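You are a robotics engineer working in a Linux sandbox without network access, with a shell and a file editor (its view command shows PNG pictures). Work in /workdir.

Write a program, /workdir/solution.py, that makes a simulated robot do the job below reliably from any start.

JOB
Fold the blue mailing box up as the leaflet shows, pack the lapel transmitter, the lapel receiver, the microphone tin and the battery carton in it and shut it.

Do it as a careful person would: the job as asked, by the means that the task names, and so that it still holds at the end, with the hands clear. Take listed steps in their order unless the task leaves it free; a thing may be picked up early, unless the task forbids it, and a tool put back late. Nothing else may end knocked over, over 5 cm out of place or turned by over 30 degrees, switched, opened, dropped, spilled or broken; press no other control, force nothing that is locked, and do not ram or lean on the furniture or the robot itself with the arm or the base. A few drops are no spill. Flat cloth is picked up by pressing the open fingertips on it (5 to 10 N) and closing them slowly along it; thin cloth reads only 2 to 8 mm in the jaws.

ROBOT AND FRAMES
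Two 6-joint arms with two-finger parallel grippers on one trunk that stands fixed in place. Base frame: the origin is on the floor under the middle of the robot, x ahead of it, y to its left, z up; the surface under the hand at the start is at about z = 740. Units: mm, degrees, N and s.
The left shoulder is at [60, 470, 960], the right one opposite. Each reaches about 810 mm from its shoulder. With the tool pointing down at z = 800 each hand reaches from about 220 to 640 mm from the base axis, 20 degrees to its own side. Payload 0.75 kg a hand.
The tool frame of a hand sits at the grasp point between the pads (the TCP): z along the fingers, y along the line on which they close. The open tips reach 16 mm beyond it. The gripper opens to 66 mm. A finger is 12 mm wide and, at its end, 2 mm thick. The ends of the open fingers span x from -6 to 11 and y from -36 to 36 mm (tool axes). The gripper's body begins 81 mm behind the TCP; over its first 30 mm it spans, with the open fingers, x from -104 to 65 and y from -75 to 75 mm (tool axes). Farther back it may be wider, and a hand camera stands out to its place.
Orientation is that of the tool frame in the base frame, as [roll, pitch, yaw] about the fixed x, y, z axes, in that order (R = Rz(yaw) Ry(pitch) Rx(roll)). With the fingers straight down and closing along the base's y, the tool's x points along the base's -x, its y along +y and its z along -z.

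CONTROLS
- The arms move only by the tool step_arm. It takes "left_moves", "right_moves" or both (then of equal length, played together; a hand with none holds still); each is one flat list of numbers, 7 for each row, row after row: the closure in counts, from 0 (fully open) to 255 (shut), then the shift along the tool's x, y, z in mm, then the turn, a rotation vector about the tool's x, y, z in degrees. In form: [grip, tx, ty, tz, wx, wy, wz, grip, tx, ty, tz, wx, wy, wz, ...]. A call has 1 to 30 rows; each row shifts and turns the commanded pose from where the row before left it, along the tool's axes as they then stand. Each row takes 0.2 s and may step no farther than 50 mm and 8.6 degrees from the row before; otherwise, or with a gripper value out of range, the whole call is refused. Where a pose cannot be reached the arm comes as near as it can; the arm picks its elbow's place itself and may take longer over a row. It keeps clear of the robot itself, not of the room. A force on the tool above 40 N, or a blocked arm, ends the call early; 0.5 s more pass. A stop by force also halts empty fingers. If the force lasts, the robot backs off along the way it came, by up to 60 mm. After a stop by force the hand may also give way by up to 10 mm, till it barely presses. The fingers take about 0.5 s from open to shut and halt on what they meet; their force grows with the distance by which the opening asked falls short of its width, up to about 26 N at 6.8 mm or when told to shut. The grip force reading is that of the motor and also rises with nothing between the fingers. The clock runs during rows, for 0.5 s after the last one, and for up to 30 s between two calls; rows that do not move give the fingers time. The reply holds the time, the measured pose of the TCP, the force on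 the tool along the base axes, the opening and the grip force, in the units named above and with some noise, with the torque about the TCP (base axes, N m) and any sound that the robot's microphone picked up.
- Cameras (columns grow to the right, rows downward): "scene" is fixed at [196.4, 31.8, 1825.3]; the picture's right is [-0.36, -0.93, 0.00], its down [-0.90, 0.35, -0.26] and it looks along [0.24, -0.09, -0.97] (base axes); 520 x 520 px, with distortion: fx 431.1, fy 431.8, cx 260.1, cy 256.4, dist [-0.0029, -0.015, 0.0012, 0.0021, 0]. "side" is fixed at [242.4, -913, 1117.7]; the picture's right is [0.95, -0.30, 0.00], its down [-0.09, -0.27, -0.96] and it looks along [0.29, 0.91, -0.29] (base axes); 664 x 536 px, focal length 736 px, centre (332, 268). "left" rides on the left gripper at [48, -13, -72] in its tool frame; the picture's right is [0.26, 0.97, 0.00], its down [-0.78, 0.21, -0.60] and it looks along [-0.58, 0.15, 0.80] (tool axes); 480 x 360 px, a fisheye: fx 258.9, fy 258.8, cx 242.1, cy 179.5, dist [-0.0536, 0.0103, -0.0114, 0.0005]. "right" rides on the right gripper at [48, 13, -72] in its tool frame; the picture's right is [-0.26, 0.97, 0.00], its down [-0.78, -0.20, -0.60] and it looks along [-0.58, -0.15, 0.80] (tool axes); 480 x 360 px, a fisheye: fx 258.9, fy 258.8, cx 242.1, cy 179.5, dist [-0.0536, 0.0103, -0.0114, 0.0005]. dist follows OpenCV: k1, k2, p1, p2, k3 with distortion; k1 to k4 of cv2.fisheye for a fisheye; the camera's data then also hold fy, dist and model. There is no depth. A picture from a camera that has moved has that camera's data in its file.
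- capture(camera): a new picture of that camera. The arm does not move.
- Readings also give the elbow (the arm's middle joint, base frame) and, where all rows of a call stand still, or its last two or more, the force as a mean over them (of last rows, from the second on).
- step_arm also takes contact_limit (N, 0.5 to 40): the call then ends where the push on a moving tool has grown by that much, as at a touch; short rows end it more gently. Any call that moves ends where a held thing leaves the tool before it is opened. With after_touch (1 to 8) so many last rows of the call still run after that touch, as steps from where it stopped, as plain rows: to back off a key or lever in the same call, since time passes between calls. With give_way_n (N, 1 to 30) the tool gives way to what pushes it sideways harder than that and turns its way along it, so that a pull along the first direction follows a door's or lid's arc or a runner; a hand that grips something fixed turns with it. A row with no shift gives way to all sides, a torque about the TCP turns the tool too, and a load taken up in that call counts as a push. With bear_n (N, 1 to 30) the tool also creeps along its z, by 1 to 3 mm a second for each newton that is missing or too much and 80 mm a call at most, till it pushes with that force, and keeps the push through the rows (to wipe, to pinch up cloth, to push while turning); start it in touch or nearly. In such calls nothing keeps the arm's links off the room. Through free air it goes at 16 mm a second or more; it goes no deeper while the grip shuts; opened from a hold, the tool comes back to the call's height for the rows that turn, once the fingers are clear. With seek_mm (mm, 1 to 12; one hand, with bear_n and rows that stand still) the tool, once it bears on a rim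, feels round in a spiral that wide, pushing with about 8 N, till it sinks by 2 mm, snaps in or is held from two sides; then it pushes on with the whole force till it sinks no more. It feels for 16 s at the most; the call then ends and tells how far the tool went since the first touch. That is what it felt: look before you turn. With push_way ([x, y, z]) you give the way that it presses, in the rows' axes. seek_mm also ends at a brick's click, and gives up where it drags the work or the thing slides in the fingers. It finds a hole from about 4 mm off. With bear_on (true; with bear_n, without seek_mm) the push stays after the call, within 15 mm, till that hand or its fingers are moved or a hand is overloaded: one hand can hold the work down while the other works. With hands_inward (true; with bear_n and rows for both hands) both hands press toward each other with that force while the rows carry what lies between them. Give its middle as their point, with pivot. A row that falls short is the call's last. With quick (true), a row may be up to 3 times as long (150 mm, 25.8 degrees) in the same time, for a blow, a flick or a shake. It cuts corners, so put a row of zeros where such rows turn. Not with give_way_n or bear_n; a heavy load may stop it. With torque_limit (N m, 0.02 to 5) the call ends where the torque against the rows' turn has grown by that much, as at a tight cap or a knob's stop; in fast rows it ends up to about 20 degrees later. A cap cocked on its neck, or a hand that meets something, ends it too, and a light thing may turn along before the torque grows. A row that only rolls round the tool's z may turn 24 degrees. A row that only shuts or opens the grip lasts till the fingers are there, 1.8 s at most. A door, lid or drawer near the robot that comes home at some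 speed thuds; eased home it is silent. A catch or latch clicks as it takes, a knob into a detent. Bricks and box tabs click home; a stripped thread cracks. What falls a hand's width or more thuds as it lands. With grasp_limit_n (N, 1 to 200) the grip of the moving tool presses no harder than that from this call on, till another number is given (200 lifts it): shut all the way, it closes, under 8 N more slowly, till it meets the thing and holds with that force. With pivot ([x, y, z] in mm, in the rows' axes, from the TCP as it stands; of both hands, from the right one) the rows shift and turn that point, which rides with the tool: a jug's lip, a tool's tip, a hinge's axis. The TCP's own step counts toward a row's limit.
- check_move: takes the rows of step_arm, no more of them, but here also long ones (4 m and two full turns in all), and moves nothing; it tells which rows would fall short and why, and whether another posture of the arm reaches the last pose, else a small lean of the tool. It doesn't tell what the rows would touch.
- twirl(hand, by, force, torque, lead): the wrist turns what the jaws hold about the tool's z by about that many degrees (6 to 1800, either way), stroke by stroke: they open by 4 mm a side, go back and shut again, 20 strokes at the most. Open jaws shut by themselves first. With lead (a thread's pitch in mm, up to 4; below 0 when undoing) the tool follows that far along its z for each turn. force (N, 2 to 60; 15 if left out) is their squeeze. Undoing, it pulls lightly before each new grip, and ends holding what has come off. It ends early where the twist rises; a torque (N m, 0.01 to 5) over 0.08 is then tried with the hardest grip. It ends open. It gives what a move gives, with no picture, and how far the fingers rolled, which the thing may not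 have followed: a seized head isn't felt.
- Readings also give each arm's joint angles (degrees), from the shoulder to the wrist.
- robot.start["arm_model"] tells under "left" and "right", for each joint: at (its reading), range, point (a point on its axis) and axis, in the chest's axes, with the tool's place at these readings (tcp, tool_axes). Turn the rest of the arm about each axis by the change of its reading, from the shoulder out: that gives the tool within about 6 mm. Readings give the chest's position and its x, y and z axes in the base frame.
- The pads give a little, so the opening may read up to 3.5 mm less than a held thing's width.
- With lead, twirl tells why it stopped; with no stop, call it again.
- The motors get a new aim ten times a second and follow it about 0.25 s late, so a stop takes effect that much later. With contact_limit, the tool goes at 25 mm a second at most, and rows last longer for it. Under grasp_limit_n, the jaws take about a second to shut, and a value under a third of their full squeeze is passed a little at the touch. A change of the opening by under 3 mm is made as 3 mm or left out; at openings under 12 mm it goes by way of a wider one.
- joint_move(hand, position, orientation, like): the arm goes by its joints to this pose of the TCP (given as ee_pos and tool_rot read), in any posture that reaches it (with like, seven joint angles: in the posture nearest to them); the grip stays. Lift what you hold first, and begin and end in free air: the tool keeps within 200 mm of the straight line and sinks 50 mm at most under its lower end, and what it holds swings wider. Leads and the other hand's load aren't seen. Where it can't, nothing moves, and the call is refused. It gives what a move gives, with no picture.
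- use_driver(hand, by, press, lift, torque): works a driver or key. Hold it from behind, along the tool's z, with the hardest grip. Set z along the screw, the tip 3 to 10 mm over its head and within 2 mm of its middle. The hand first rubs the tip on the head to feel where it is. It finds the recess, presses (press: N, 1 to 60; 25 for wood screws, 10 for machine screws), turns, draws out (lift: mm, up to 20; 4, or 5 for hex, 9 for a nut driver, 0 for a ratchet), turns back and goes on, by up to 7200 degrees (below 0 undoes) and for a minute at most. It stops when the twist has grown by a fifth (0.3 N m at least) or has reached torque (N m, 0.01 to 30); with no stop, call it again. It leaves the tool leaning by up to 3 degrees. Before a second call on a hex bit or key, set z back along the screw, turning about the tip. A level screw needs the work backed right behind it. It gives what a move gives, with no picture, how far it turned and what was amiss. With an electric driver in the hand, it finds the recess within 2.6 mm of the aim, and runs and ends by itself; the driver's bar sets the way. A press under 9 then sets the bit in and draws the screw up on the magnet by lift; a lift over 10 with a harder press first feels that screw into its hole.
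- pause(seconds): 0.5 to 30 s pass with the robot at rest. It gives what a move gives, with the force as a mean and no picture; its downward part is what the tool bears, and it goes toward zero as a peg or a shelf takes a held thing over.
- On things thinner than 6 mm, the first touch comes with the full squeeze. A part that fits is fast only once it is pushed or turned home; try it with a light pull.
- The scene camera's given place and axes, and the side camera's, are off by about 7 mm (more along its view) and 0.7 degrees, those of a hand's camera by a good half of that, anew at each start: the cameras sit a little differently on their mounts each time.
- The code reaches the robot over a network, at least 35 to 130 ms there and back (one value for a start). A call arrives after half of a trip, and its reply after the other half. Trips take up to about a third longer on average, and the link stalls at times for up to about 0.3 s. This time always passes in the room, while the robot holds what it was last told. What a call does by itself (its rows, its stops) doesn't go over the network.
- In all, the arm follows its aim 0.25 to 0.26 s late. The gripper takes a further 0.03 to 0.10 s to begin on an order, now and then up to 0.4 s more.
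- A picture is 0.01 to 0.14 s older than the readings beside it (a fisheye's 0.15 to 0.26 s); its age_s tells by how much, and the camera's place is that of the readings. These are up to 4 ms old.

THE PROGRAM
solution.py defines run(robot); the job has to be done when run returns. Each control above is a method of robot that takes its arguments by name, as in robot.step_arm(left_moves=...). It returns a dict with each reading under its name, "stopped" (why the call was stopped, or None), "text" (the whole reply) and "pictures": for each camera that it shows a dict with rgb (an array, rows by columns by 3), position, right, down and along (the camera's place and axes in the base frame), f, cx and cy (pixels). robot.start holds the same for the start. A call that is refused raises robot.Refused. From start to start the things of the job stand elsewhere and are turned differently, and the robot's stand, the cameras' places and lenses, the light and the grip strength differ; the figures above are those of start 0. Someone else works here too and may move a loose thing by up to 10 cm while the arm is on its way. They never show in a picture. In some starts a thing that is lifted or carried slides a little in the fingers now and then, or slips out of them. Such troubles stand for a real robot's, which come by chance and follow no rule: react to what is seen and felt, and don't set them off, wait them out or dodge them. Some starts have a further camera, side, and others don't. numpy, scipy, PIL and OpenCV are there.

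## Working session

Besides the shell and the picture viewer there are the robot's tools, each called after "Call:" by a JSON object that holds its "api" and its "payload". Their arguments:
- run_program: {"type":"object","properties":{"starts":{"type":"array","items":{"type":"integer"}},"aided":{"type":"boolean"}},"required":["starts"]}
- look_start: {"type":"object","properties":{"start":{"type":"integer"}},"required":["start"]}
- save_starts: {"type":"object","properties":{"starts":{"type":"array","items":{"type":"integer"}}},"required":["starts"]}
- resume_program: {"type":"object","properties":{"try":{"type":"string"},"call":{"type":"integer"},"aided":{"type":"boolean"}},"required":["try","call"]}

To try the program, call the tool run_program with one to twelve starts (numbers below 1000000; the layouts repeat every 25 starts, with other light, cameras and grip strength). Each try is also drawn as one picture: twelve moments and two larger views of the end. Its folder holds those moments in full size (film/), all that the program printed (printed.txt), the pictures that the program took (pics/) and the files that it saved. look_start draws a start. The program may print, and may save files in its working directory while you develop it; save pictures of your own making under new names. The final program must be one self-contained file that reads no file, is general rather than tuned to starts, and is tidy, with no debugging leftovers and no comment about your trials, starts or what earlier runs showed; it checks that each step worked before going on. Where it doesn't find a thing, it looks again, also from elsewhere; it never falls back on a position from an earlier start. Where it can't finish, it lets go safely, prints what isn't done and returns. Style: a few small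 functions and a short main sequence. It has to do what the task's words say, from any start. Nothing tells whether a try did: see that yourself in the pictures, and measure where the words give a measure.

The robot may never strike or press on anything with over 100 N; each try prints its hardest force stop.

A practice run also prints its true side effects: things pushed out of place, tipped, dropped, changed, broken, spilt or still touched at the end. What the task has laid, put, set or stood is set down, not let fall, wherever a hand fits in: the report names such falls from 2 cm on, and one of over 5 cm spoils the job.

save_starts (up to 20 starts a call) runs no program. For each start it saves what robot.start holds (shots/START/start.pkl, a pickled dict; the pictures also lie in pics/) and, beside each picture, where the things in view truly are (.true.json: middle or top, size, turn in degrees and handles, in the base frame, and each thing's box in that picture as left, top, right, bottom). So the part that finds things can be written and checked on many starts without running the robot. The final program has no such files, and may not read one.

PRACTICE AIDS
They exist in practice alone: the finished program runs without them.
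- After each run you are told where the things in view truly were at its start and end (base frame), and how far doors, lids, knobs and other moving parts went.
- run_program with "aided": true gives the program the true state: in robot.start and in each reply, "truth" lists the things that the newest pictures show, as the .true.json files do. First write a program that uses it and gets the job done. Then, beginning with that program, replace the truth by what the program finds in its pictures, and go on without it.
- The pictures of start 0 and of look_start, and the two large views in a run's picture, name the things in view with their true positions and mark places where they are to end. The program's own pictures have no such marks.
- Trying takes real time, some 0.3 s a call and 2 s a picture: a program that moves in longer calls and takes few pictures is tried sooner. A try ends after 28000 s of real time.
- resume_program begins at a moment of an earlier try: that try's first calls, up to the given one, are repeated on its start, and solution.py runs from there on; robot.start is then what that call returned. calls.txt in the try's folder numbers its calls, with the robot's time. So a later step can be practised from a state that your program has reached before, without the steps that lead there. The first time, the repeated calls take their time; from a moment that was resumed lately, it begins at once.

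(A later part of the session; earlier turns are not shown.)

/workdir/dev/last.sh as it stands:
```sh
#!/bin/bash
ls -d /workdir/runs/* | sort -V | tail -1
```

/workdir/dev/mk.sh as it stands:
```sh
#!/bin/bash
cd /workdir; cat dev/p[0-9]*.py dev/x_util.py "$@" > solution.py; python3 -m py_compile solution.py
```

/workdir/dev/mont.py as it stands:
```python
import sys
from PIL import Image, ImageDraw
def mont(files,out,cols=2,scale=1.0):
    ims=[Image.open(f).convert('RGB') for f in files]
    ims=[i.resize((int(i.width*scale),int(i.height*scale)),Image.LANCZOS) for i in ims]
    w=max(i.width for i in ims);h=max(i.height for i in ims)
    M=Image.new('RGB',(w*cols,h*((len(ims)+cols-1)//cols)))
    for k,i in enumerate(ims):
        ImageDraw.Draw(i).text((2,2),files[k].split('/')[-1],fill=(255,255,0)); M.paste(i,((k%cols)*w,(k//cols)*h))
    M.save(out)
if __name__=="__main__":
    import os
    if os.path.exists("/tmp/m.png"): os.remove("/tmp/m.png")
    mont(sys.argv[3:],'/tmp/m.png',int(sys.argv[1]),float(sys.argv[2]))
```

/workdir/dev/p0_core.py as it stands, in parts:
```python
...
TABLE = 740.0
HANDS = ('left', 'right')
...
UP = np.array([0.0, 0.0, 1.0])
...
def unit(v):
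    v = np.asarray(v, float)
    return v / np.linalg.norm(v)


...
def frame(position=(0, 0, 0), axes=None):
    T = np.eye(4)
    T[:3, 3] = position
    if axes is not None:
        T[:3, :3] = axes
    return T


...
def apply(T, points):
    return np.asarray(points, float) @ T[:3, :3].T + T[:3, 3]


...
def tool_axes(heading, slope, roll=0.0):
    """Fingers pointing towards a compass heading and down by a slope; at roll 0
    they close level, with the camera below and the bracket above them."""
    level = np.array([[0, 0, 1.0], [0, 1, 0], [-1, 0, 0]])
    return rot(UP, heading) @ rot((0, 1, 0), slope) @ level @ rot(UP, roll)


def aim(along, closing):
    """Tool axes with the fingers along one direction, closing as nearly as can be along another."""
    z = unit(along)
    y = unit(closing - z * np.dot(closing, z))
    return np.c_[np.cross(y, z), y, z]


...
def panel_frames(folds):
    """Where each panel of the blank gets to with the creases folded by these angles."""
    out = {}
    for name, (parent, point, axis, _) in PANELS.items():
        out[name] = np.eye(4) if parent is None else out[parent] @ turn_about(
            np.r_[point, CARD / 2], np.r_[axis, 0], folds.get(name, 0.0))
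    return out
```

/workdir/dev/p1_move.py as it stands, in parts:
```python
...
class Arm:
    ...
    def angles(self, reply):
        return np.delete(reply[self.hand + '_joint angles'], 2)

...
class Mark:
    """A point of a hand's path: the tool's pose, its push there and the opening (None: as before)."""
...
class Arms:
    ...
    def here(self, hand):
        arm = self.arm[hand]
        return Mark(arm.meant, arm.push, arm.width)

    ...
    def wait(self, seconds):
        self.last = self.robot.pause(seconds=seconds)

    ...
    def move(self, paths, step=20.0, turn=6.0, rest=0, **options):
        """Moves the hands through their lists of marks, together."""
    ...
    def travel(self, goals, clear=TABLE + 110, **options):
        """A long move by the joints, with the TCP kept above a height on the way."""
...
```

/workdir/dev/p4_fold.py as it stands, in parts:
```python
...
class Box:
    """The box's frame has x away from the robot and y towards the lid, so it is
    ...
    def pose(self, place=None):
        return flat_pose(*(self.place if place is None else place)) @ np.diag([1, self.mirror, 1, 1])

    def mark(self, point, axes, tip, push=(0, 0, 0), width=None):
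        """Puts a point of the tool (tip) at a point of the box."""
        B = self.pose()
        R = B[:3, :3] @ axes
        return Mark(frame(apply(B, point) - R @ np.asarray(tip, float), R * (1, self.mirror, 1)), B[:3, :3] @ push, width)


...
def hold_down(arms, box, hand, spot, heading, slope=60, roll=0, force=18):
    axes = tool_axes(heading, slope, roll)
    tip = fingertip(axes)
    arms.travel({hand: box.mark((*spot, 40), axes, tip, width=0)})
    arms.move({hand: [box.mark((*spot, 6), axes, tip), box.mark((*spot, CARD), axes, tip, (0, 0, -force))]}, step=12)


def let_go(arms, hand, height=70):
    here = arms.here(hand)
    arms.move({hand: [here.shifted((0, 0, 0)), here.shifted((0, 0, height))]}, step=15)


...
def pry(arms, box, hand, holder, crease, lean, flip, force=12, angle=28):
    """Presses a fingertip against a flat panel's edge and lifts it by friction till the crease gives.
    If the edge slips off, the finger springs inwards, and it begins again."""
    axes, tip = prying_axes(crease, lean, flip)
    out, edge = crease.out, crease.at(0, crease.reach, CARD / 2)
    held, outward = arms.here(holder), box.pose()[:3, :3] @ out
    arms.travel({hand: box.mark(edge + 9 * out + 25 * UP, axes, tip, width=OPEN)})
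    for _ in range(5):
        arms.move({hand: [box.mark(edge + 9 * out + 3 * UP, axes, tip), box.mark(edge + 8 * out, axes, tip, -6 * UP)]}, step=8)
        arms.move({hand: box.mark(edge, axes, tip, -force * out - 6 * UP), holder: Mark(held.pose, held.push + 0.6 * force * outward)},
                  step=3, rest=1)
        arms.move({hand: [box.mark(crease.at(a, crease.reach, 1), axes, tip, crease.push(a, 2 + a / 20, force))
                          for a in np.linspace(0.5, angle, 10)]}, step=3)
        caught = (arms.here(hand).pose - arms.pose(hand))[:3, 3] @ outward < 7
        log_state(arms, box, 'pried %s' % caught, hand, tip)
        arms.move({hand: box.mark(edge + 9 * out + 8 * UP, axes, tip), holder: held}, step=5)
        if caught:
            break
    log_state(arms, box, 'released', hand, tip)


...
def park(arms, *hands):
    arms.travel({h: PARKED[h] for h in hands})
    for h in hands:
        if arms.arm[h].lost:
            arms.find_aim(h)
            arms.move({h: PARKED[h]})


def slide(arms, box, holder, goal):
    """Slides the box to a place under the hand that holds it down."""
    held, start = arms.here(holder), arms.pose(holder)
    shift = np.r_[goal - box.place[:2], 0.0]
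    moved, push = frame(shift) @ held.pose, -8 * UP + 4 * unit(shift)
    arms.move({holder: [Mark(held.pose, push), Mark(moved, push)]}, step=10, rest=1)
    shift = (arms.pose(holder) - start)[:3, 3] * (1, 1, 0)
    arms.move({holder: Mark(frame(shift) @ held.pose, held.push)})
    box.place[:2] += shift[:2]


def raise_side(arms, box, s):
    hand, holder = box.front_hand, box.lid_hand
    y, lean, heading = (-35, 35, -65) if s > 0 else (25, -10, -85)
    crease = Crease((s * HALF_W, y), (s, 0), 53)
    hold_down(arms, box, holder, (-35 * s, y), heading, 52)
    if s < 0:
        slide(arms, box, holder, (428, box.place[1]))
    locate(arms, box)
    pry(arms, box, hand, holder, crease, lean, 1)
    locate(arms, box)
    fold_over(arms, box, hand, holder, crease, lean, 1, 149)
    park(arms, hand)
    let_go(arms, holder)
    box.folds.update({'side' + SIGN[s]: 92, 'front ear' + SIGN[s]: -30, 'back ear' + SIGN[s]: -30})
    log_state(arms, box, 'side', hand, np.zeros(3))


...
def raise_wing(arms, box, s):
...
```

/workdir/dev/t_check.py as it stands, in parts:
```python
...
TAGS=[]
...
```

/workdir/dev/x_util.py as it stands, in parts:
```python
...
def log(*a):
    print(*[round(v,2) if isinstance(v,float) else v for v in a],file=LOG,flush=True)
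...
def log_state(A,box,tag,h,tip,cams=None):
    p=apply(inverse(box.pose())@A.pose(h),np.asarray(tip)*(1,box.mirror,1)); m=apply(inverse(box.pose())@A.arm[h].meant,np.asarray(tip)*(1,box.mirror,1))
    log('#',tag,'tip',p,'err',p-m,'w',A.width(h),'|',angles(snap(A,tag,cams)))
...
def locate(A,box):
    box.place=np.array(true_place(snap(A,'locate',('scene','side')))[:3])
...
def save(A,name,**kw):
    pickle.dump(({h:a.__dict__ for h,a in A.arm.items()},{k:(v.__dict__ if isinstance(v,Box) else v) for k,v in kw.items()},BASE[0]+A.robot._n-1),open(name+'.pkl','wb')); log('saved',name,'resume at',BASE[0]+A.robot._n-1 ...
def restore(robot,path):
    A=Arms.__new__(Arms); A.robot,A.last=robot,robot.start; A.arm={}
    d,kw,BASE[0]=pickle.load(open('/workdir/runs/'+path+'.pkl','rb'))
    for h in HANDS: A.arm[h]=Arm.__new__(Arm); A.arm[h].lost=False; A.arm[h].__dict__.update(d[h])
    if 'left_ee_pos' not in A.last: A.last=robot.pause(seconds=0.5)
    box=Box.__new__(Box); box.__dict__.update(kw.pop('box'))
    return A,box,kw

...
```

```bash
cd /workdir; R=$(dev/last.sh); echo $R; sed -e 's/[LR][BF]ear=[0-9]* //g' $R/log.txt
```

```text
/workdir/runs/043_start10
# pried False tip [  -8.2 -156.6   64.5] err [-8.2 15.4 -1.3] w 65.9 | [421.0, -78.0] -2.0 Fw=2 Lside=84 Rside=89
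# pried True tip [  -1.4 -166.3   64. ] err [-1.4  5.6 -1.8] w 65.9 | [421.0, -79.0] -2.0 Fw=26 inw=12 Lside=84 Rside=89 wtop=14
# released tip [  -0.6 -201.3    7.6] err [-0.6  0.3 -0.4] w 65.9 | [421.0, -79.0] -2.0 Fw=10 Lside=84 Rside=89
# folded tip [ -1.2 -82.  104.6] err [-1.2  2.6  1.7] w 63.4 | [421.0, -79.0] -2.0 Fw=76 inw=6 Lside=83 Rside=88 wtop=7
# front up tip [   3.  -137.4  137.5] err [-0.5 -1.  -1.1] w 65.9 | [421.0, -79.0] -2.0 Fw=36 Lside=83 Rside=88
saved rolled resume at 163
# rolled tip [  0.2 -67.8  12.7] err [0.2 2.3 2.9] w 26.4 | [421.0, -79.0] -2.0 Fw=90 inw=59 Lside=90 Rside=90 wtop=98
       [-7.5 -4.7  7.5] 5.9
# low tip [ -1.6 -63.8   4.3] err [-1.6  3.2  0.3] w 36.8 | [421.0, -79.0] -2.0 Fw=88 inw=53 Lside=90 Rside=90 wtop=96
       [-5.  -4.1  4.9] 1.0
# pinch tip [ -1.6 -76.2   5.3] err [-1.6  1.8  0.3] w 9.8 | [421.0, -79.0] -2.0 Fw=90 inw=110 Lside=90 Rside=90 wtop=70
       [ 6.2  7.7 -4.9] 19.7
# lean 6 tip [ -1.7 -76.6   4.8] err [-1.7  1.4 -0.2] w 9.1 | [421.0, -79.0] -2.0 Fw=90 inw=110 Lside=90 Rside=90 wtop=71
       [ 5.9  6.8 -4.5] 18.7
# lean 12 tip [ -1.5 -74.    4.4] err [-1.5  4.  -0.6] w 14.1 | [421.0, -79.0] -2.0 Fw=90 inw=108 Lside=90 Rside=90 wtop=70
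       [ 8.8 10.8 -7.4] 23.2
# lean 0 tip [ -2.6 -77.2   4.4] err [-2.6  0.8 -0.6] w 8.3 | [421.0, -79.0] -2.0 Fw=90 inw=107 Lside=90 Rside=90 wtop=73
       [-6.5 -6.2  2.4] 18.0
# lean -5 tip [ -2.2 -77.8   4.9] err [-2.2  0.2 -0.1] w 9.0 | [421.0, -79.0] -2.0 Fw=90 inw=107 Lside=90 Rside=90 wtop=74
       [-8.  -8.   3.2] 18.8
# lean -10 tip [ -1.7 -78.2   6.1] err [-1.7 -0.2  1.1] w 11.0 | [421.0, -79.0] -2.0 Fw=90 inw=107 Lside=90 Rside=90 wtop=74
       [ -8.8 -10.3   5.2] 21.2
# lean 0 tip [ -1.2 -76.9   4.7] err [-1.2  1.1 -0.3] w 8.3 | [421.0, -79.0] -2.0 Fw=90 inw=107 Lside=90 Rside=90 wtop=74
       [ 5.8  6.7 -3.6] 22.3
# let go tip [  0.  -78.4  68.7] err [ 0.  -0.4 -1.3] w 30.2 | [421.0, -79.0] -2.0 Fw=90 inw=103 Lside=90 Rside=90 wtop=76
       [ 0.3 -0.3 -5. ] 0.1
# front tip [-137.1 -325.8  187.3] err [-3.4 -0.7 -2.7] w 30.2 | [417.0, -120.0] -2.0 Fw=90 inw=102 Lside=90 Rside=90 wtop=77
saved front resume at 189
!! call 197 {'left hand out of reach, approached as far as the arm can': 'row 3 (row 3: joint 2 at its end (1 is at the shoulder); short by 8.
!! call 198 {'left hand out of reach, approached as far as the arm can': 'row 5 (row 5: joint 2 at its end (1 is at the shoulder); short by 8.
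# pried False tip [114.  230.3   3.2] err [-22.2  -7.7 -18.4] w 65.9 | [417.0, -120.0] -2.0 Lside=90 Rside=90
!! call 201 {'left hand out of reach, approached as far as the arm can': 'row 3 (row 3: joint 2 at its end (1 is at the shoulder); short by 7.
!! call 202 {'left hand out of reach, approached as far as the arm can': 'row 1 (row 1: joint 2 at its end (1 is at the shoulder); short by 10
!! call 203 {'left hand out of reach, approached as far as the arm can': 'row 1 (row 1: joint 2 at its end (1 is at the shoulder); short by 11
!! call 204 {'left hand out of reach, approached as far as the arm can': 'row 1 (row 1: joint 2 at its end (1 is at the shoulder); short by 5.
# pried True tip [117.9 229.3   1.9] err [0. 0. 0.] w 60.6 | [417.0, -119.0] -2.0 Lside=90 Rside=90
!! call 206 {'left hand out of reach, approached as far as the arm can': 'row 1 (row 1: joint 2 at its end (1 is at the shoulder); short by 7.
# released tip [118.  229.3   1.8] err [0. 0. 0.] w 60.3 | [417.0, -119.0] -2.0 Lside=90 Rside=90
!! call 210 {'left hand out of reach, approached as far as the arm can': 'row 1 (row 1: joint 2 at its end (1 is at the shoulder); short by 8.
# folded tip [104.1 230.4   8.6] err [ 2.6  3.4 -0.4] w 29.9 | [417.0, -119.0] -3.0 Lside=90 Rside=90
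# wing tip [-169.2  554.6  187.8] err [-1.4  1.5 -2.2] w 65.4 | [418.0, -117.0] -3.0 inw=102 Lside=90 Rside=90
# pried False tip [-115.8  213.4   25.8] err [20.4  6.4  4.3] w 65.4 | [420.0, -115.0] -3.0 inw=102 Lside=90 Rside=90
# pried False tip [-116.7  214.3   26.2] err [19.5  7.3  4.7] w 65.4 | [420.0, -115.0] -3.0 inw=102 Lside=90 Rside=90
# pried True tip [-138.4  208.3   18.9] err [-2.2  1.3 -2.6] w 65.9 | [420.0, -115.0] -3.0 inw=102 Lwing=26 Lside=89 Rside=90
# released tip [-152.7  207.3    8.7] err [-2.7  0.3  0.7] w 65.4 | [420.0, -115.0] -3.0 inw=102 Lwing=8 Lside=89 Rside=90
# folded tip [-69.3 208.3  19.1] err [-0.2  1.3 -1.4] w 30.1 | [420.0, -114.0] -3.0 inw=102 Lwing=149 Lside=89 Rside=90
# wing tip [-179.6  546.   189.6] err [-1.4 -0.6 -0.4] w 65.9 | [421.0, -114.0] -3.0 inw=102 Lwing=89 Lside=89 Rside=90
saved wings resume at 264
# pried True tip [-21.7 332.3  16.4] err [-3.7  5.1 -5. ] w 65.9 | [423.0, -111.0] -3.0 inw=102 Lwing=89 Lside=89 flap=22 Rside=90
# released tip [-19.1 343.5   8.1] err [-1.1  2.5  0.1] w 65.9 | [423.0, -111.0] -3.0 inw=102 Lwing=89 Lside=89 flap=5 Rside=90
# folded tip [-16.8 257.3  14.6] err [ 1.2 -0.4  0.3] w 30.1 | [423.0, -111.0] -3.0 inw=102 Lwing=89 Lside=89 flap=159 Rside=90
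# flap tip [-183.3  544.7  188.6] err [-2.3  2.2 -1.4] w 65.4 | [423.0, -110.0] -3.0 inw=102 Lwing=89 Lside=89 flap=96 Rside=90
saved flap resume at 295
```

```bash
cd /workdir; python3 - <<'EOF'
s=open('dev/p4_fold.py').read()
a=s.index('def slide('); b=s.index('def raise_side')
new='''def slide(arms, box, holder, goal):
    """Slides the box to a place under the hand that holds it down."""
    held, start = arms.here(holder), arms.pose(holder)
    wanted, done = np.r_[goal - box.place[:2], 0.0], np.zeros(3)
    for force in (5, 8, 11):
        if np.linalg.norm(wanted - done) > 4:
            push = -8 * UP + force * unit(wanted - done)
            arms.move({holder: [Mark(frame(shift) @ held.pose, push) for shift in (done, wanted)]}, step=10, rest=1)
            done = (arms.pose(holder) - start)[:3, 3] * (1, 1, 0)
    arms.move({holder: Mark(frame(done) @ held.pose, held.push)})
    box.place[:2] += done[:2]


'''
s=s[:a]+new+s[b:]
s=s.replace('''    hold_down(arms, box, holder, (-35 * s, y), heading, 52)
    locate(arms, box)
    pry(arms, box, hand, holder, crease, lean, -1)''','''    hold_down(arms, box, holder, (-35 * s, y), heading, 52)
    slide(arms, box, holder, (408 - 12 * s, -115 * box.mirror))
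    locate(arms, box)
    pry(arms, box, hand, holder, crease, lean, -1)''')
s=s.replace('for a in np.linspace(0.5, angle, 10)]}, step=3)','for a in (1, *np.linspace(6, angle, 4))]}, step=8)')
open('dev/p4_fold.py','w').write(s)
EOF
cat > dev/e2.py <<'EOF'
def run(robot):
    A,box,_=restore(robot,'043_start10/flap')
    locate(A,box); hand='right'
    axes = aim(-UP, np.array([1.0, 0, 0]))
    A.travel({hand:box.mark((0,-76,75),axes,(3.5,0,15),width=40)})
    A.move({hand:box.mark((0,-76,57),axes,(3.5,0,15),-3*UP)},step=6,rest=2); log_state(A,box,'touch',hand,(3.5,0,15))
    for f in (10,18,26,33):
        A.move({hand:box.mark((0,-76,55),axes,(3.5,0,15),-f*UP)},rest=4); log_state(A,box,'press %d'%f,hand,(3.5,0,15)); log(A.force(hand),[k for k in A.last if not k.startswith(('left','right'))])
    A.wait(5); log_state(A,box,'held',hand,(3.5,0,15),('scene','right'))
    let_go(A,hand); A.wait(3); log_state(A,box,'off',hand,(3.5,0,15),('scene','right'))
    park(A,hand); raise_wing(A,box,1); park(A,*HANDS); save(A,'flap',box=box)
EOF
dev/mk.sh dev/e2.py
```

```text
(no output)
```

Call:
{"api": "resume_program", "payload": {"try": "043_start10", "call": 295, "aided": true}}

```text
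start 10: the program ran to its end; ended at 624 s after 55 calls; force stops 2, the hardest at 45 N; side effects: none; picture: runs/044_start10/film.png
truly, at the start (base frame, mm): blue mailing box middle [388.0, -31.0, 741.0], turned 1.0 degrees; lapel transmitter middle [514.0, -312.0, 750.0], turned -90.0 degrees; blue mailing box inside top [388.0, -30.0, 743.0], turned 1.0 degrees; lapel receiver middle [383.0, -343.0, 750.0], turned -22.0 degrees; microphone tin middle [565.0, 422.0, 749.0], turned -160.0 degrees; battery carton middle [548.0, 304.0, 748.0], turned 34.0 degrees; blue mailing box front wall middle [389.0, -140.0, 741.0], turned to -0.0 degrees (shut 90.0, open 0.0); blue mailing box left lid wing middle [268.0, 182.0, 741.0], turned to 0.0 degrees (shut 90.0, open 0.0); blue mailing box lid middle [385.0, 180.0, 741.0], turned to 0.0 degrees (shut 90.0, open 0.0); blue mailing box back wall middle [387.0, 77.0, 741.0], turned to -0.0 degrees (shut 90.0, open 0.0); blue mailing box wall top middle [390.0, -170.0, 741.0], turned to -0.0 degrees (shut 90.0, open 0.0); blue mailing box left back ear middle [259.0, 74.0, 741.0], turned to 0.0 degrees (shut 90.0, open 0.0); blue mailing box left front ear middle [261.0, -141.0, 741.0], turned to -0.0 degrees (shut 90.0, open 0.0); blue mailing box inner wall middle [390.0, -199.0, 741.0], turned to -0.0 degrees (shut 90.0, open 0.0); blue mailing box left side middle [260.0, -33.0, 741.0], turned to 0.0 degrees (shut 90.0, open 0.0); blue mailing box lid flap middle [384.0, 278.0, 741.0], turned to 0.0 degrees (shut 90.0, open 0.0)
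truly, at the end (base frame, mm): blue mailing box middle [408.0, -109.0, 742.0], turned 0.0 degrees; lapel transmitter middle [514.0, -312.0, 750.0], turned -90.0 degrees; blue mailing box inside top [408.0, -107.0, 743.0], turned 0.0 degrees; lapel receiver middle [383.0, -343.0, 750.0], turned -22.0 degrees; microphone tin middle [565.0, 422.0, 749.0], turned -160.0 degrees; battery carton middle [548.0, 304.0, 748.0], turned 34.0 degrees; blue mailing box wall top middle [408.0, -187.0, 794.0], turned to 90.9 degrees (shut 90.0, open 0.0); blue mailing box front wall middle [408.0, -191.0, 768.0], turned to 89.5 degrees (shut 90.0, open 0.0); blue mailing box inner wall middle [408.0, -183.0, 768.0], turned to 88.4 degrees (shut 90.0, open 0.0); blue mailing box lid flap middle [409.0, 177.0, 764.0], turned to 95.1 degrees (shut 90.0, open 0.0); blue mailing box right front ear middle [480.0, -187.0, 768.0], turned to 89.6 degrees (shut 90.0, open 0.0); blue mailing box left side middle [307.0, -109.0, 768.0], turned to 89.3 degrees (shut 90.0, open 0.0); blue mailing box left lid wing middle [311.0, 106.0, 762.0], turned to 89.0 degrees (shut 90.0, open 0.0); blue mailing box lid middle [409.0, 103.0, 741.0], turned to 0.0 degrees (shut 90.0, open 0.0); blue mailing box right side middle [510.0, -109.0, 768.0], turned to 90.3 degrees (shut 90.0, open 0.0); blue mailing box right lid wing middle [507.0, 106.0, 762.0], turned to 87.1 degrees (shut 90.0, open 0.0)
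truly, parts that move: blue mailing box front wall turns from 90 (shut) to 0 (open) degrees: -0 at the start, -0 to 90.5 on the way, 89.5 at the end; blue mailing box left lid wing turns from 90 (shut) to 0 (open) degrees: 0 at the start, 0 to 149.6 on the way, 89 at the end; blue mailing box lid turns from 90 (shut) to 0 (open) degrees: 0 at the start, -0.2 to 0.1 on the way, 0 at the end; blue mailing box back wall turns from 90 (shut) to 0 (open) degrees: -0 at the start, -0.1 to 0.4 on the way, -0 at the end; blue mailing box wall top turns from 90 (shut) to 0 (open) degrees: -0 at the start, -1 to 97.9 on the way, 90.9 at the end; blue mailing box left back ear turns from 90 (shut) to 0 (open) degrees: 0 at the start, 0 to 87.3 on the way, 86.5 at the end; blue mailing box left front ear turns from 90 (shut) to 0 (open) degrees: -0 at the start, -0 to 91.4 on the way, 89.6 at the end; blue mailing box inner wall turns from 90 (shut) to 0 (open) degrees: -0 at the start, -0.7 to 109.6 on the way, 88.4 at the end
```

```bash
cd /workdir; R=$(dev/last.sh); echo $R; sed -e 's/[LR][BF]ear=[0-9]* //g' $R/log.txt; python3 dev/mont.py 2 1.5 $R/s_*_off_*.png
```

```text
/workdir/runs/044_start10
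!! call 299 {'heard': 'click, click'}
# touch tip [ -2.1 -78.   58.4] err [-2.1 -2.   1.4] w 39.7 | [423.0, -110.0] -3.0 Fw=90 inw=98 Lside=89 Rside=90 wtop=81
# press 10 tip [ -2.2 -77.2  57.4] err [-2.2 -1.2  2.4] w 39.7 | [423.0, -110.0] -3.0 Fw=90 inw=91 Lside=89 Rside=90 wtop=88
[-1.9 -2.5 18.6] ['stopped', 'text', 'clock', 'chest position', 'chest axes', 'stops so far', 'truth', 'pictures']
# press 18 tip [ -2.1 -77.1  57.2] err [-2.1 -1.1  2.2] w 39.7 | [423.0, -110.0] -3.0 Fw=90 inw=90 Lside=89 Rside=90 wtop=89
[-1.9 -2.7 26.1] ['stopped', 'text', 'clock', 'chest position', 'chest axes', 'stops so far', 'truth', 'pictures']
# press 26 tip [ -2.  -77.   56.9] err [-2.  -1.   1.9] w 39.7 | [423.0, -110.0] -3.0 Fw=90 inw=88 Lside=89 Rside=90 wtop=91
[-4.1 -4.6 38.2] ['stopped', 'text', 'clock', 'chest position', 'chest axes', 'stops so far', 'truth', 'pictures']
!! call 307 {'stopped in row 2 (right hand)': 'the force on the tool passed its limit at 40 N (the readings are from after the stop); the comm
# press 33 tip [ -2.3 -77.1  57.5] err [0. 0. 0.] w 39.7 | [423.0, -110.0] -3.0 Fw=90 inw=88 Lside=89 Rside=90 wtop=91
[-1.1  0.2  2.5] ['stopped', 'text', 'clock', 'chest position', 'chest axes', 'stops so far', 'stopped in row 2 (right hand)', 'truth', 'pictures']
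# held tip [ -2.  -77.1  57.7] err [ 0.3 -0.1  0.2] w 39.8 | [423.0, -110.0] -3.0 Fw=90 inw=88 Lside=89 Rside=90 wtop=91
# off tip [ -1.4 -76.7 121.8] err [ 0.9  0.4 -5.6] w 39.7 | [423.0, -110.0] -3.0 Fw=90 inw=88 Lside=89 Rside=90 wtop=91
# pried True tip [138.9 246.3  14.5] err [ 2.7  8.3 -7.1] w 65.9 | [408.0, -109.0] 0.0 Lwing=89 Lside=89 flap=96 Rwing=18 Rside=90
# released tip [150.2 240.3   6.6] err [ 0.2  2.3 -1.4] w 65.4 | [408.0, -109.0] 0.0 Lwing=89 Lside=89 flap=96 Rwing=5 Rside=90
# folded tip [ 68.6 237.   20.8] err [-0.4 -1.   0.4] w 30.6 | [408.0, -109.0] 0.0 inw=88 Lwing=89 Lside=89 flap=95 Rwing=148 Rside=90
# wing tip [-138.7  552.2  189.5] err [-0.7  3.2 -0.5] w 65.8 | [408.0, -109.0] 0.0 Lwing=89 Lside=89 flap=95 Rwing=87 Rside=90 wtop=91
saved flap resume at 350
```

View /tmp/m.png

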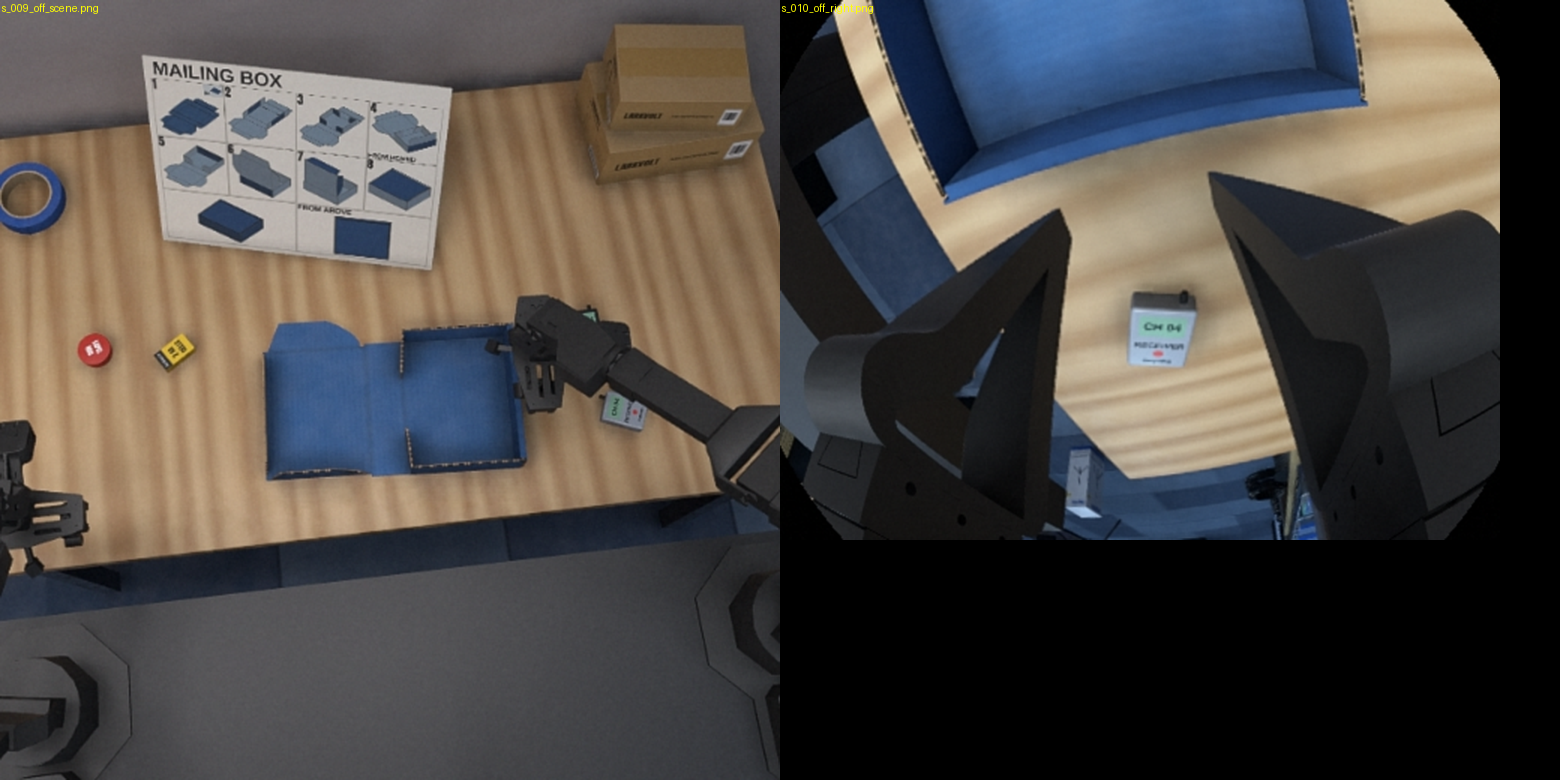

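```bash
cd /workdir; cat > dev/p5_shut.py <<'EOF'


# ---------------------------------------------------------------- shutting

def lid_point(back, lid, radius, inward=0.0):
    """A point on the lid's outer face (or inward of it), with the back wall and the lid at these angles."""
    return apply(panel_frames({'back': back, 'lid': lid})['lid'], (0, 134.5 + radius, inward))


def raise_lid(arms, box):
    """Lifts the lid off the table by its flap, and pushes it upright from behind."""
    hand, holder = box.lid_hand, box.front_hand

    def on_wall(z, width):
        return box.mark((0, -78, z), aim(-UP, np.array([0, 1.0, 0])), (3.5, 0, 15), width=width)

    def on_flap(back, height, width):
        T = panel_frames({'back': back, 'flap': 96})['flap']
        return box.mark(apply(T, (0, 287.5 + height, 1.3)), aim(-T[:3, 1], -T[:3, 2]), (3.5, 0, 15), width=width)
    arms.travel({holder: on_wall(75, 34), hand: on_flap(0, 65, 30)})
    arms.move({holder: [on_wall(27, 34), on_wall(27, 0)], hand: [on_flap(0, 22, 30), on_flap(0, 22, 0)]}, step=10, rest=3)
    log_state(arms, box, 'gripped', hand, (3.5, 0, 15))
    arms.move({hand: [on_flap(a, 22, 0) for a in range(5, 41, 5)]}, step=10, rest=3)
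    log_state(arms, box, 'lifted', hand, (3.5, 0, 15))
    arms.move({hand: [on_flap(a, 22, 0) for a in range(35, 14, -5)] + [on_flap(15, 22, 40)] * 2 + [on_flap(15, 70, 40)]}, step=10)
    log_state(arms, box, 'let go', hand, (3.5, 0, 15))
    arms.travel({hand: behind_lid(box, 5, 215, 20)}, clear=TABLE + 140)
    arms.move({hand: [behind_lid(box, 5, 215), behind_lid(box, 6, 125)] + [behind_lid(box, a, np.interp(a, (15, 60), (120, 90))) for a in range(15, 91, 15)]}, step=12, rest=2)
    log_state(arms, box, 'upright', hand, (3.5, 0, 15), ('scene', 'side'))
    arms.wait(3)
    arms.move({hand: [behind_lid(box, a, 90) for a in (75, 60, 45)]}, step=12)
    log_state(arms, box, 'eased', hand, (3.5, 0, 15), ('scene', 'side'))
    arms.move({holder: [on_wall(27, 34)] * 2 + [on_wall(80, 34)]}, step=12)


def behind_lid(box, angle, radius, lift=0.0, push=(0, 0, 0)):
    back = min(angle, 88)
    axes = tool_axes(np.interp(angle, (90, 150), (-85, -68)), np.interp(angle, (20, 150), (42, 56)))
    return box.mark(lid_point(back, angle - back, radius) + lift * UP, axes, (3.5, 0, 15), push, 0)


def shut_lid(arms, box):
    hand, holder = box.lid_hand, box.front_hand
    axes = tool_axes(75, 42)
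    arms.move({holder: [box.mark((0, -110, z), axes, (3.5, 0, 15), width=0) for z in (80, 45)] + [box.mark((0, -85, 45), axes, (3.5, 0, 15))]}, step=12)
    for group in ((60, 75, 90, 105, 120), (135, 145), (153,), (160,), (166,), (172,), (180,)):
        arms.move({hand: [behind_lid(box, a, 90, 0, 1.5 * np.array([0, -np.sin(np.radians(a)), np.cos(np.radians(a))])) for a in group]}, step=10, rest=1)
        log_state(arms, box, 'shut %d' % group[-1], hand, (3.5, 0, 15), ('scene', 'side'))
    arms.move({hand: behind_lid(box, 180, 90, 0, (0, -3, -8))}, rest=3)
    log_state(arms, box, 'pressed', hand, (3.5, 0, 15), ('scene', 'side'))
    save(arms, 'pressed', box=box)
    arms.wait(3)
    let_go(arms, hand)
    log_state(arms, box, 'off', hand, (3.5, 0, 15), ('scene', 'side'))
    arms.wait(10)
    log_state(arms, box, 'later', hand, (3.5, 0, 15), ('scene', 'side'))
EOF
cat > dev/c1.py <<'EOF'
TAGS+=['gripped','lifted','let go','upright','eased','shut 120','pressed']
def save(*a,**k): pass
box=Box(408,-50,0,1)
raise_lid(A,box); shut_lid(A,box)
EOF
python3 dev/t_check.py dev/c1.py
```

```text
gripped: rows 24 hands (211, 16)
   left  spare 158 q2max  33 q4   -6..   0 q5   51..  64 q6    8..  40 jump   4 | body z  97 plate 161 leaflet 147 card  95
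   right spare 107 q2max  40 q4    0..   0 q5   56..  65 q6    8..  44 jump   3 | body z 104 plate 161 leaflet 151 card 102
lifted: rows 16 hands (93, 15)
   left  spare  28 q2max  53 q4  -29..  -8 q5   55.. 115 q6   42..  51 jump   5 | body z 104 plate 171 leaflet 151 card 103
   right spare 115 q2max  40 q4    0..   0 q5   56..  56 q6   44..  44 jump   0 | body z 104 plate 171 leaflet 151 card 102
let go: rows 17 hands (105, 0)
   left  spare  38 q2max  50 q4  -27.. -15 q5   74.. 111 q6   48..  51 jump   5 | body z 138 plate 177 leaflet 171 card 137
   right spare 115 q2max  40 q4    0..   0 q5   56..  56 q6   44..  44 jump   0 | body z 104 plate 171 leaflet 151 card 102
upright: rows 56 hands (92, 55)
   left  spare 104 q2max  34 q4  -15..  86 q5   37..  82 q6 -147..  48 jump  11 | body z  26 plate 153 leaflet 153 card  32
   right spare 115 q2max  40 q4    0..   0 q5   56..  56 q6   44..  44 jump   0 | body z 104 plate 171 leaflet 151 card 102
eased: rows 11 hands (103, 0)
   left  spare 156 q2max  25 q4   49..  71 q5   37..  38 q6 -112.. -79 jump   3 | body z 114 plate 166 leaflet 205 card 112
   right spare 115 q2max  40 q4    0..   0 q5   56..  56 q6   44..  44 jump   0 | body z 104 plate 171 leaflet 151 card 102
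shut 120: rows 46 hands (124, 45)
   left  spare 120 q2max  32 q4   31..  71 q5   33..  38 q6 -112.. -50 jump   4 | body z 114 plate 166 leaflet 205 card 112
   right spare 109 q2max  40 q4    0.. 102 q5   18..  63 q6 -139..  44 jump  21 | body z  53 plate 139 leaflet 151 card  51
pressed: rows 15 hands (37, 12)
   left  spare  88 q2max  45 q4   15..  28 q5   27..  32 q6  -46.. -25 jump   4 | body z  86 plate 143 leaflet 206 card  85
   right spare 247 q2max  30 q4  102.. 102 q5   32..  32 q6 -137..-137 jump   0 | body z  53 plate 139 leaflet 183 card  51
```

```bash
cd /workdir; python3 - <<'EOF'
s=open('dev/p5_shut.py').read()
s=s.replace('''    arms.move({holder: [box.mark((0, -110, z), axes, (3.5, 0, 15), width=0) for z in (80, 45)] + [box.mark((0, -85, 45), axes, (3.5, 0, 15))]}, step=12)
''','''    arms.travel({holder: box.mark((0, -115, 45), axes, (3.5, 0, 15), width=0)})
    arms.move({holder: box.mark((0, -85, 45), axes, (3.5, 0, 15))}, step=8)
''')
open('dev/p5_shut.py','w').write(s)
EOF
cat > dev/e2.py <<'EOF'
def run(robot):
    A,box,_=restore(robot,'044_start10/flap')
    locate(A,box); hold_down(A,box,'right',(0,200),80,50); slide(A,box,'right',(408,-50)); let_go(A,'right'); park(A,'right'); locate(A,box); save(A,'slid',box=box)
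    raise_lid(A,box); save(A,'raised',box=box); locate(A,box); shut_lid(A,box); save(A,'shut',box=box)
EOF
dev/mk.sh dev/e2.py
```

```text
(no output)
```

Call:
{"api": "resume_program", "payload": {"try": "044_start10", "call": 350, "aided": true}}

```text
start 10: the program ran to its end; ended at 721 s after 66 calls; force stops 1, the hardest at 40 N; side effects: lapel box front is still touched; picture: runs/045_start10/film.png
truly, at the start (base frame, mm): blue mailing box middle [388.0, -31.0, 741.0], turned 1.0 degrees; lapel transmitter middle [514.0, -312.0, 750.0], turned -90.0 degrees; blue mailing box inside top [388.0, -30.0, 743.0], turned 1.0 degrees; lapel receiver middle [383.0, -343.0, 750.0], turned -22.0 degrees; microphone tin middle [565.0, 422.0, 749.0], turned -160.0 degrees; battery carton middle [548.0, 304.0, 748.0], turned 34.0 degrees; blue mailing box front wall middle [389.0, -140.0, 741.0], turned to -0.0 degrees (shut 90.0, open 0.0); blue mailing box left lid wing middle [268.0, 182.0, 741.0], turned to 0.0 degrees (shut 90.0, open 0.0); blue mailing box lid middle [385.0, 180.0, 741.0], turned to 0.0 degrees (shut 90.0, open 0.0); blue mailing box back wall middle [387.0, 77.0, 741.0], turned to -0.0 degrees (shut 90.0, open 0.0); blue mailing box wall top middle [390.0, -170.0, 741.0], turned to -0.0 degrees (shut 90.0, open 0.0); blue mailing box left back ear middle [259.0, 74.0, 741.0], turned to 0.0 degrees (shut 90.0, open 0.0); blue mailing box left front ear middle [261.0, -141.0, 741.0], turned to -0.0 degrees (shut 90.0, open 0.0); blue mailing box inner wall middle [390.0, -199.0, 741.0], turned to -0.0 degrees (shut 90.0, open 0.0); blue mailing box left side middle [260.0, -33.0, 741.0], turned to 0.0 degrees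 (shut 90.0, open 0.0); blue mailing box lid flap middle [384.0, 278.0, 741.0], turned to 0.0 degrees (shut 90.0, open 0.0)
truly, at the end (base frame, mm): blue mailing box middle [423.0, -77.0, 746.0], turned -3.0 degrees; lapel transmitter middle [514.0, -312.0, 750.0], turned -90.0 degrees; blue mailing box inside top [423.0, -75.0, 747.0], turned -3.0 degrees; lapel receiver middle [383.0, -343.0, 750.0], turned -22.0 degrees; microphone tin middle [565.0, 422.0, 749.0], turned -160.0 degrees; battery carton middle [548.0, 304.0, 748.0], turned 34.0 degrees; blue mailing box wall top middle [420.0, -152.0, 803.0], turned to 89.7 degrees (shut 90.0, open 0.0); blue mailing box front wall middle [420.0, -157.0, 776.0], turned to 89.5 degrees (shut 90.0, open 0.0); blue mailing box inner wall middle [420.0, -150.0, 776.0], turned to 89.5 degrees (shut 90.0, open 0.0); blue mailing box left front ear middle [347.0, -150.0, 776.0], turned to 89.6 degrees (shut 90.0, open 0.0); blue mailing box left side middle [322.0, -70.0, 772.0], turned to 89.3 degrees (shut 90.0, open 0.0); blue mailing box right side middle [525.0, -80.0, 772.0], turned to 90.2 degrees (shut 90.0, open 0.0); blue mailing box left back ear middle [355.0, 8.0, 768.0], turned to 86.3 degrees (shut 90.0, open 0.0); blue mailing box right back ear middle [499.0, 2.0, 768.0], turned to 84.8 degrees (shut 90.0, open 0.0); blue mailing box back wall middle [428.0, 31.0, 742.0], turned to 3.2 degrees (shut 90.0, open 0.0); blue mailing box lid middle [433.0, 134.0, 742.0], turned to -0.4 degrees (shut 90.0, open 0.0)
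truly, parts that move: blue mailing box front wall turns from 90 (shut) to 0 (open) degrees: -0 at the start, -0 to 90.5 on the way, 89.5 at the end; blue mailing box left lid wing turns from 90 (shut) to 0 (open) degrees: 0 at the start, 0 to 89.1 on the way, 88.9 at the end; blue mailing box lid turns from 90 (shut) to 0 (open) degrees: 0 at the start, -1.8 to 13.6 on the way, -0.4 at the end; blue mailing box back wall turns from 90 (shut) to 0 (open) degrees: -0 at the start, -0.1 to 3.2 on the way, 3.2 at the end; blue mailing box wall top turns from 90 (shut) to 0 (open) degrees: -0 at the start, -0 to 91 on the way, 89.7 at the end; blue mailing box left back ear turns from 90 (shut) to 0 (open) degrees: 0 at the start, 0 to 86.6 on the way, 86.3 at the end; blue mailing box left front ear turns from 90 (shut) to 0 (open) degrees: -0 at the start, -0 to 90 on the way, 89.6 at the end; blue mailing box inner wall turns from 90 (shut) to 0 (open) degrees: -0 at the start, -0 to 101.5 on the way, 89.5 at the end
```

```bash
cd /workdir; R=$(dev/last.sh); echo $R; sed -e 's/[LR][F]ear=[0-9]* //g;s/Fw=[0-9]* //;s/inw=[0-9]* //;s/wtop=[0-9]*//' $R/log.txt; python3 dev/mont.py 4 0.7 $R/s_*upright_side.png $R/s_*120_side.png $R/s_*153_side.png $R/s_*160_side.png $R/s_*166_side.png $R/s_*172_side.png $R/s_*pressed_side.png $R/s_*later_side.png
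```

```text
/workdir/runs/045_start10
!! call 358 {'right hand out of reach, approached as far as the arm can': 'row 1 (row 1: joint 2 at its end (1 is at the shoulder); short by 6
saved slid resume at 364
# gripped tip [ -0.6 287.1  21.9] err [-0.6  1.9 -1.3] w 1.9 | [419.0, -71.0] -3.0 tilt 1 Lwing=89 Lside=89 flap=96 Rwing=87 Rside=90 
!! call 368 {'left hand out of reach, approached as far as the arm can': 'row 16 (row 16: joint 5 at its end (1 is at the shoulder); short by 
# lifted tip [  3.9 233.9 141.9] err [0. 0. 0.] w 2.1 | [421.0, -72.0] -4.0 tilt 2 Lwing=89 Lside=89 lid=13 flap=92 Rwing=87 Rside=90 
# let go tip [ -6.  253.1 108.1] err [ -6.   -2.3 -11.8] w 40.0 | [418.0, -72.0] -2.0 Lwing=89 Lside=89 lid=-2 flap=96 Rwing=87 Rside=90 
# upright tip [ -7.8  81.3 131.8] err [ -7.8  -3.4 -12.5] w 0.0 | [423.0, -78.0] -3.0 Bw=3 LBear=86 Lside=89 RBear=85 Rside=90 
# eased tip [ -5.5 181.8  89. ] err [ -5.5  -1.8 -12.5] w 0.0 | [423.0, -78.0] -3.0 Bw=3 Lwing=89 Lside=89 flap=96 Rwing=87 Rside=90 
saved raised resume at 381
# shut 120 tip [ -9.   33.7 119.1] err [ -9.   -5.8 -13.7] w 0.0 | [423.0, -77.0] -3.0 tilt 2 Bw=3 LBear=86 Lwing=89 Lside=89 RBear=85 Rside=90 
# shut 145 tip [-9.9  6.1 90.1] err [ -9.9  -4.3 -16.8] w 0.0 | [423.0, -77.0] -3.0 tilt 2 Bw=3 LBear=86 Lside=89 RBear=85 Rside=90 
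# shut 153 tip [-8.6  1.2 79.6] err [ -8.6  -2.5 -16.7] w 0.0 | [423.0, -77.0] -3.0 tilt 2 Bw=3 LBear=86 Lside=89 RBear=85 Rside=90 
# shut 160 tip [-9.4 -3.  69.6] err [ -9.4  -2.2 -16.6] w 0.0 | [423.0, -77.0] -3.0 tilt 2 Bw=3 LBear=86 Lside=89 RBear=85 Rside=90 
# shut 166 tip [-10.3  -6.   59.8] err [-10.3  -2.3 -17.5] w 0.0 | [423.0, -77.0] -3.0 tilt 3 Bw=3 LBear=86 Lside=89 RBear=85 Rside=90 
# shut 172 tip [-9.5 -7.  50.4] err [ -9.5  -1.4 -17.7] w 0.0 | [423.0, -77.0] -3.0 tilt 3 Bw=3 LBear=86 Lside=89 RBear=85 Rside=90 
# shut 180 tip [-8.1 -8.9 38.2] err [ -8.1  -2.2 -17.4] w 0.0 | [423.0, -77.0] -3.0 tilt 3 Bw=3 LBear=86 Lside=89 RBear=85 Rside=90 
# pressed tip [-20.1  -4.9  19.2] err [-20.1   1.7 -36.4] w 0.0 | [423.0, -77.0] -3.0 tilt 3 Bw=3 LBear=86 Lwing=89 Lside=89 RBear=85 Rside=90 
saved pressed resume at 409
# off tip [ -6.1  -8.8 110.9] err [ -6.1  -2.2 -14.7] w 0.0 | [423.0, -77.0] -3.0 tilt 3 Bw=3 LBear=86 Lwing=89 Lside=89 RBear=85 Rside=90 
# later tip [ -4.6  -9.4 116.5] err [-4.6 -2.7 -9.1] w 0.0 | [423.0, -77.0] -3.0 tilt 3 Bw=3 LBear=86 Lside=89 RBear=85 Rside=90 
saved shut resume at 416
```

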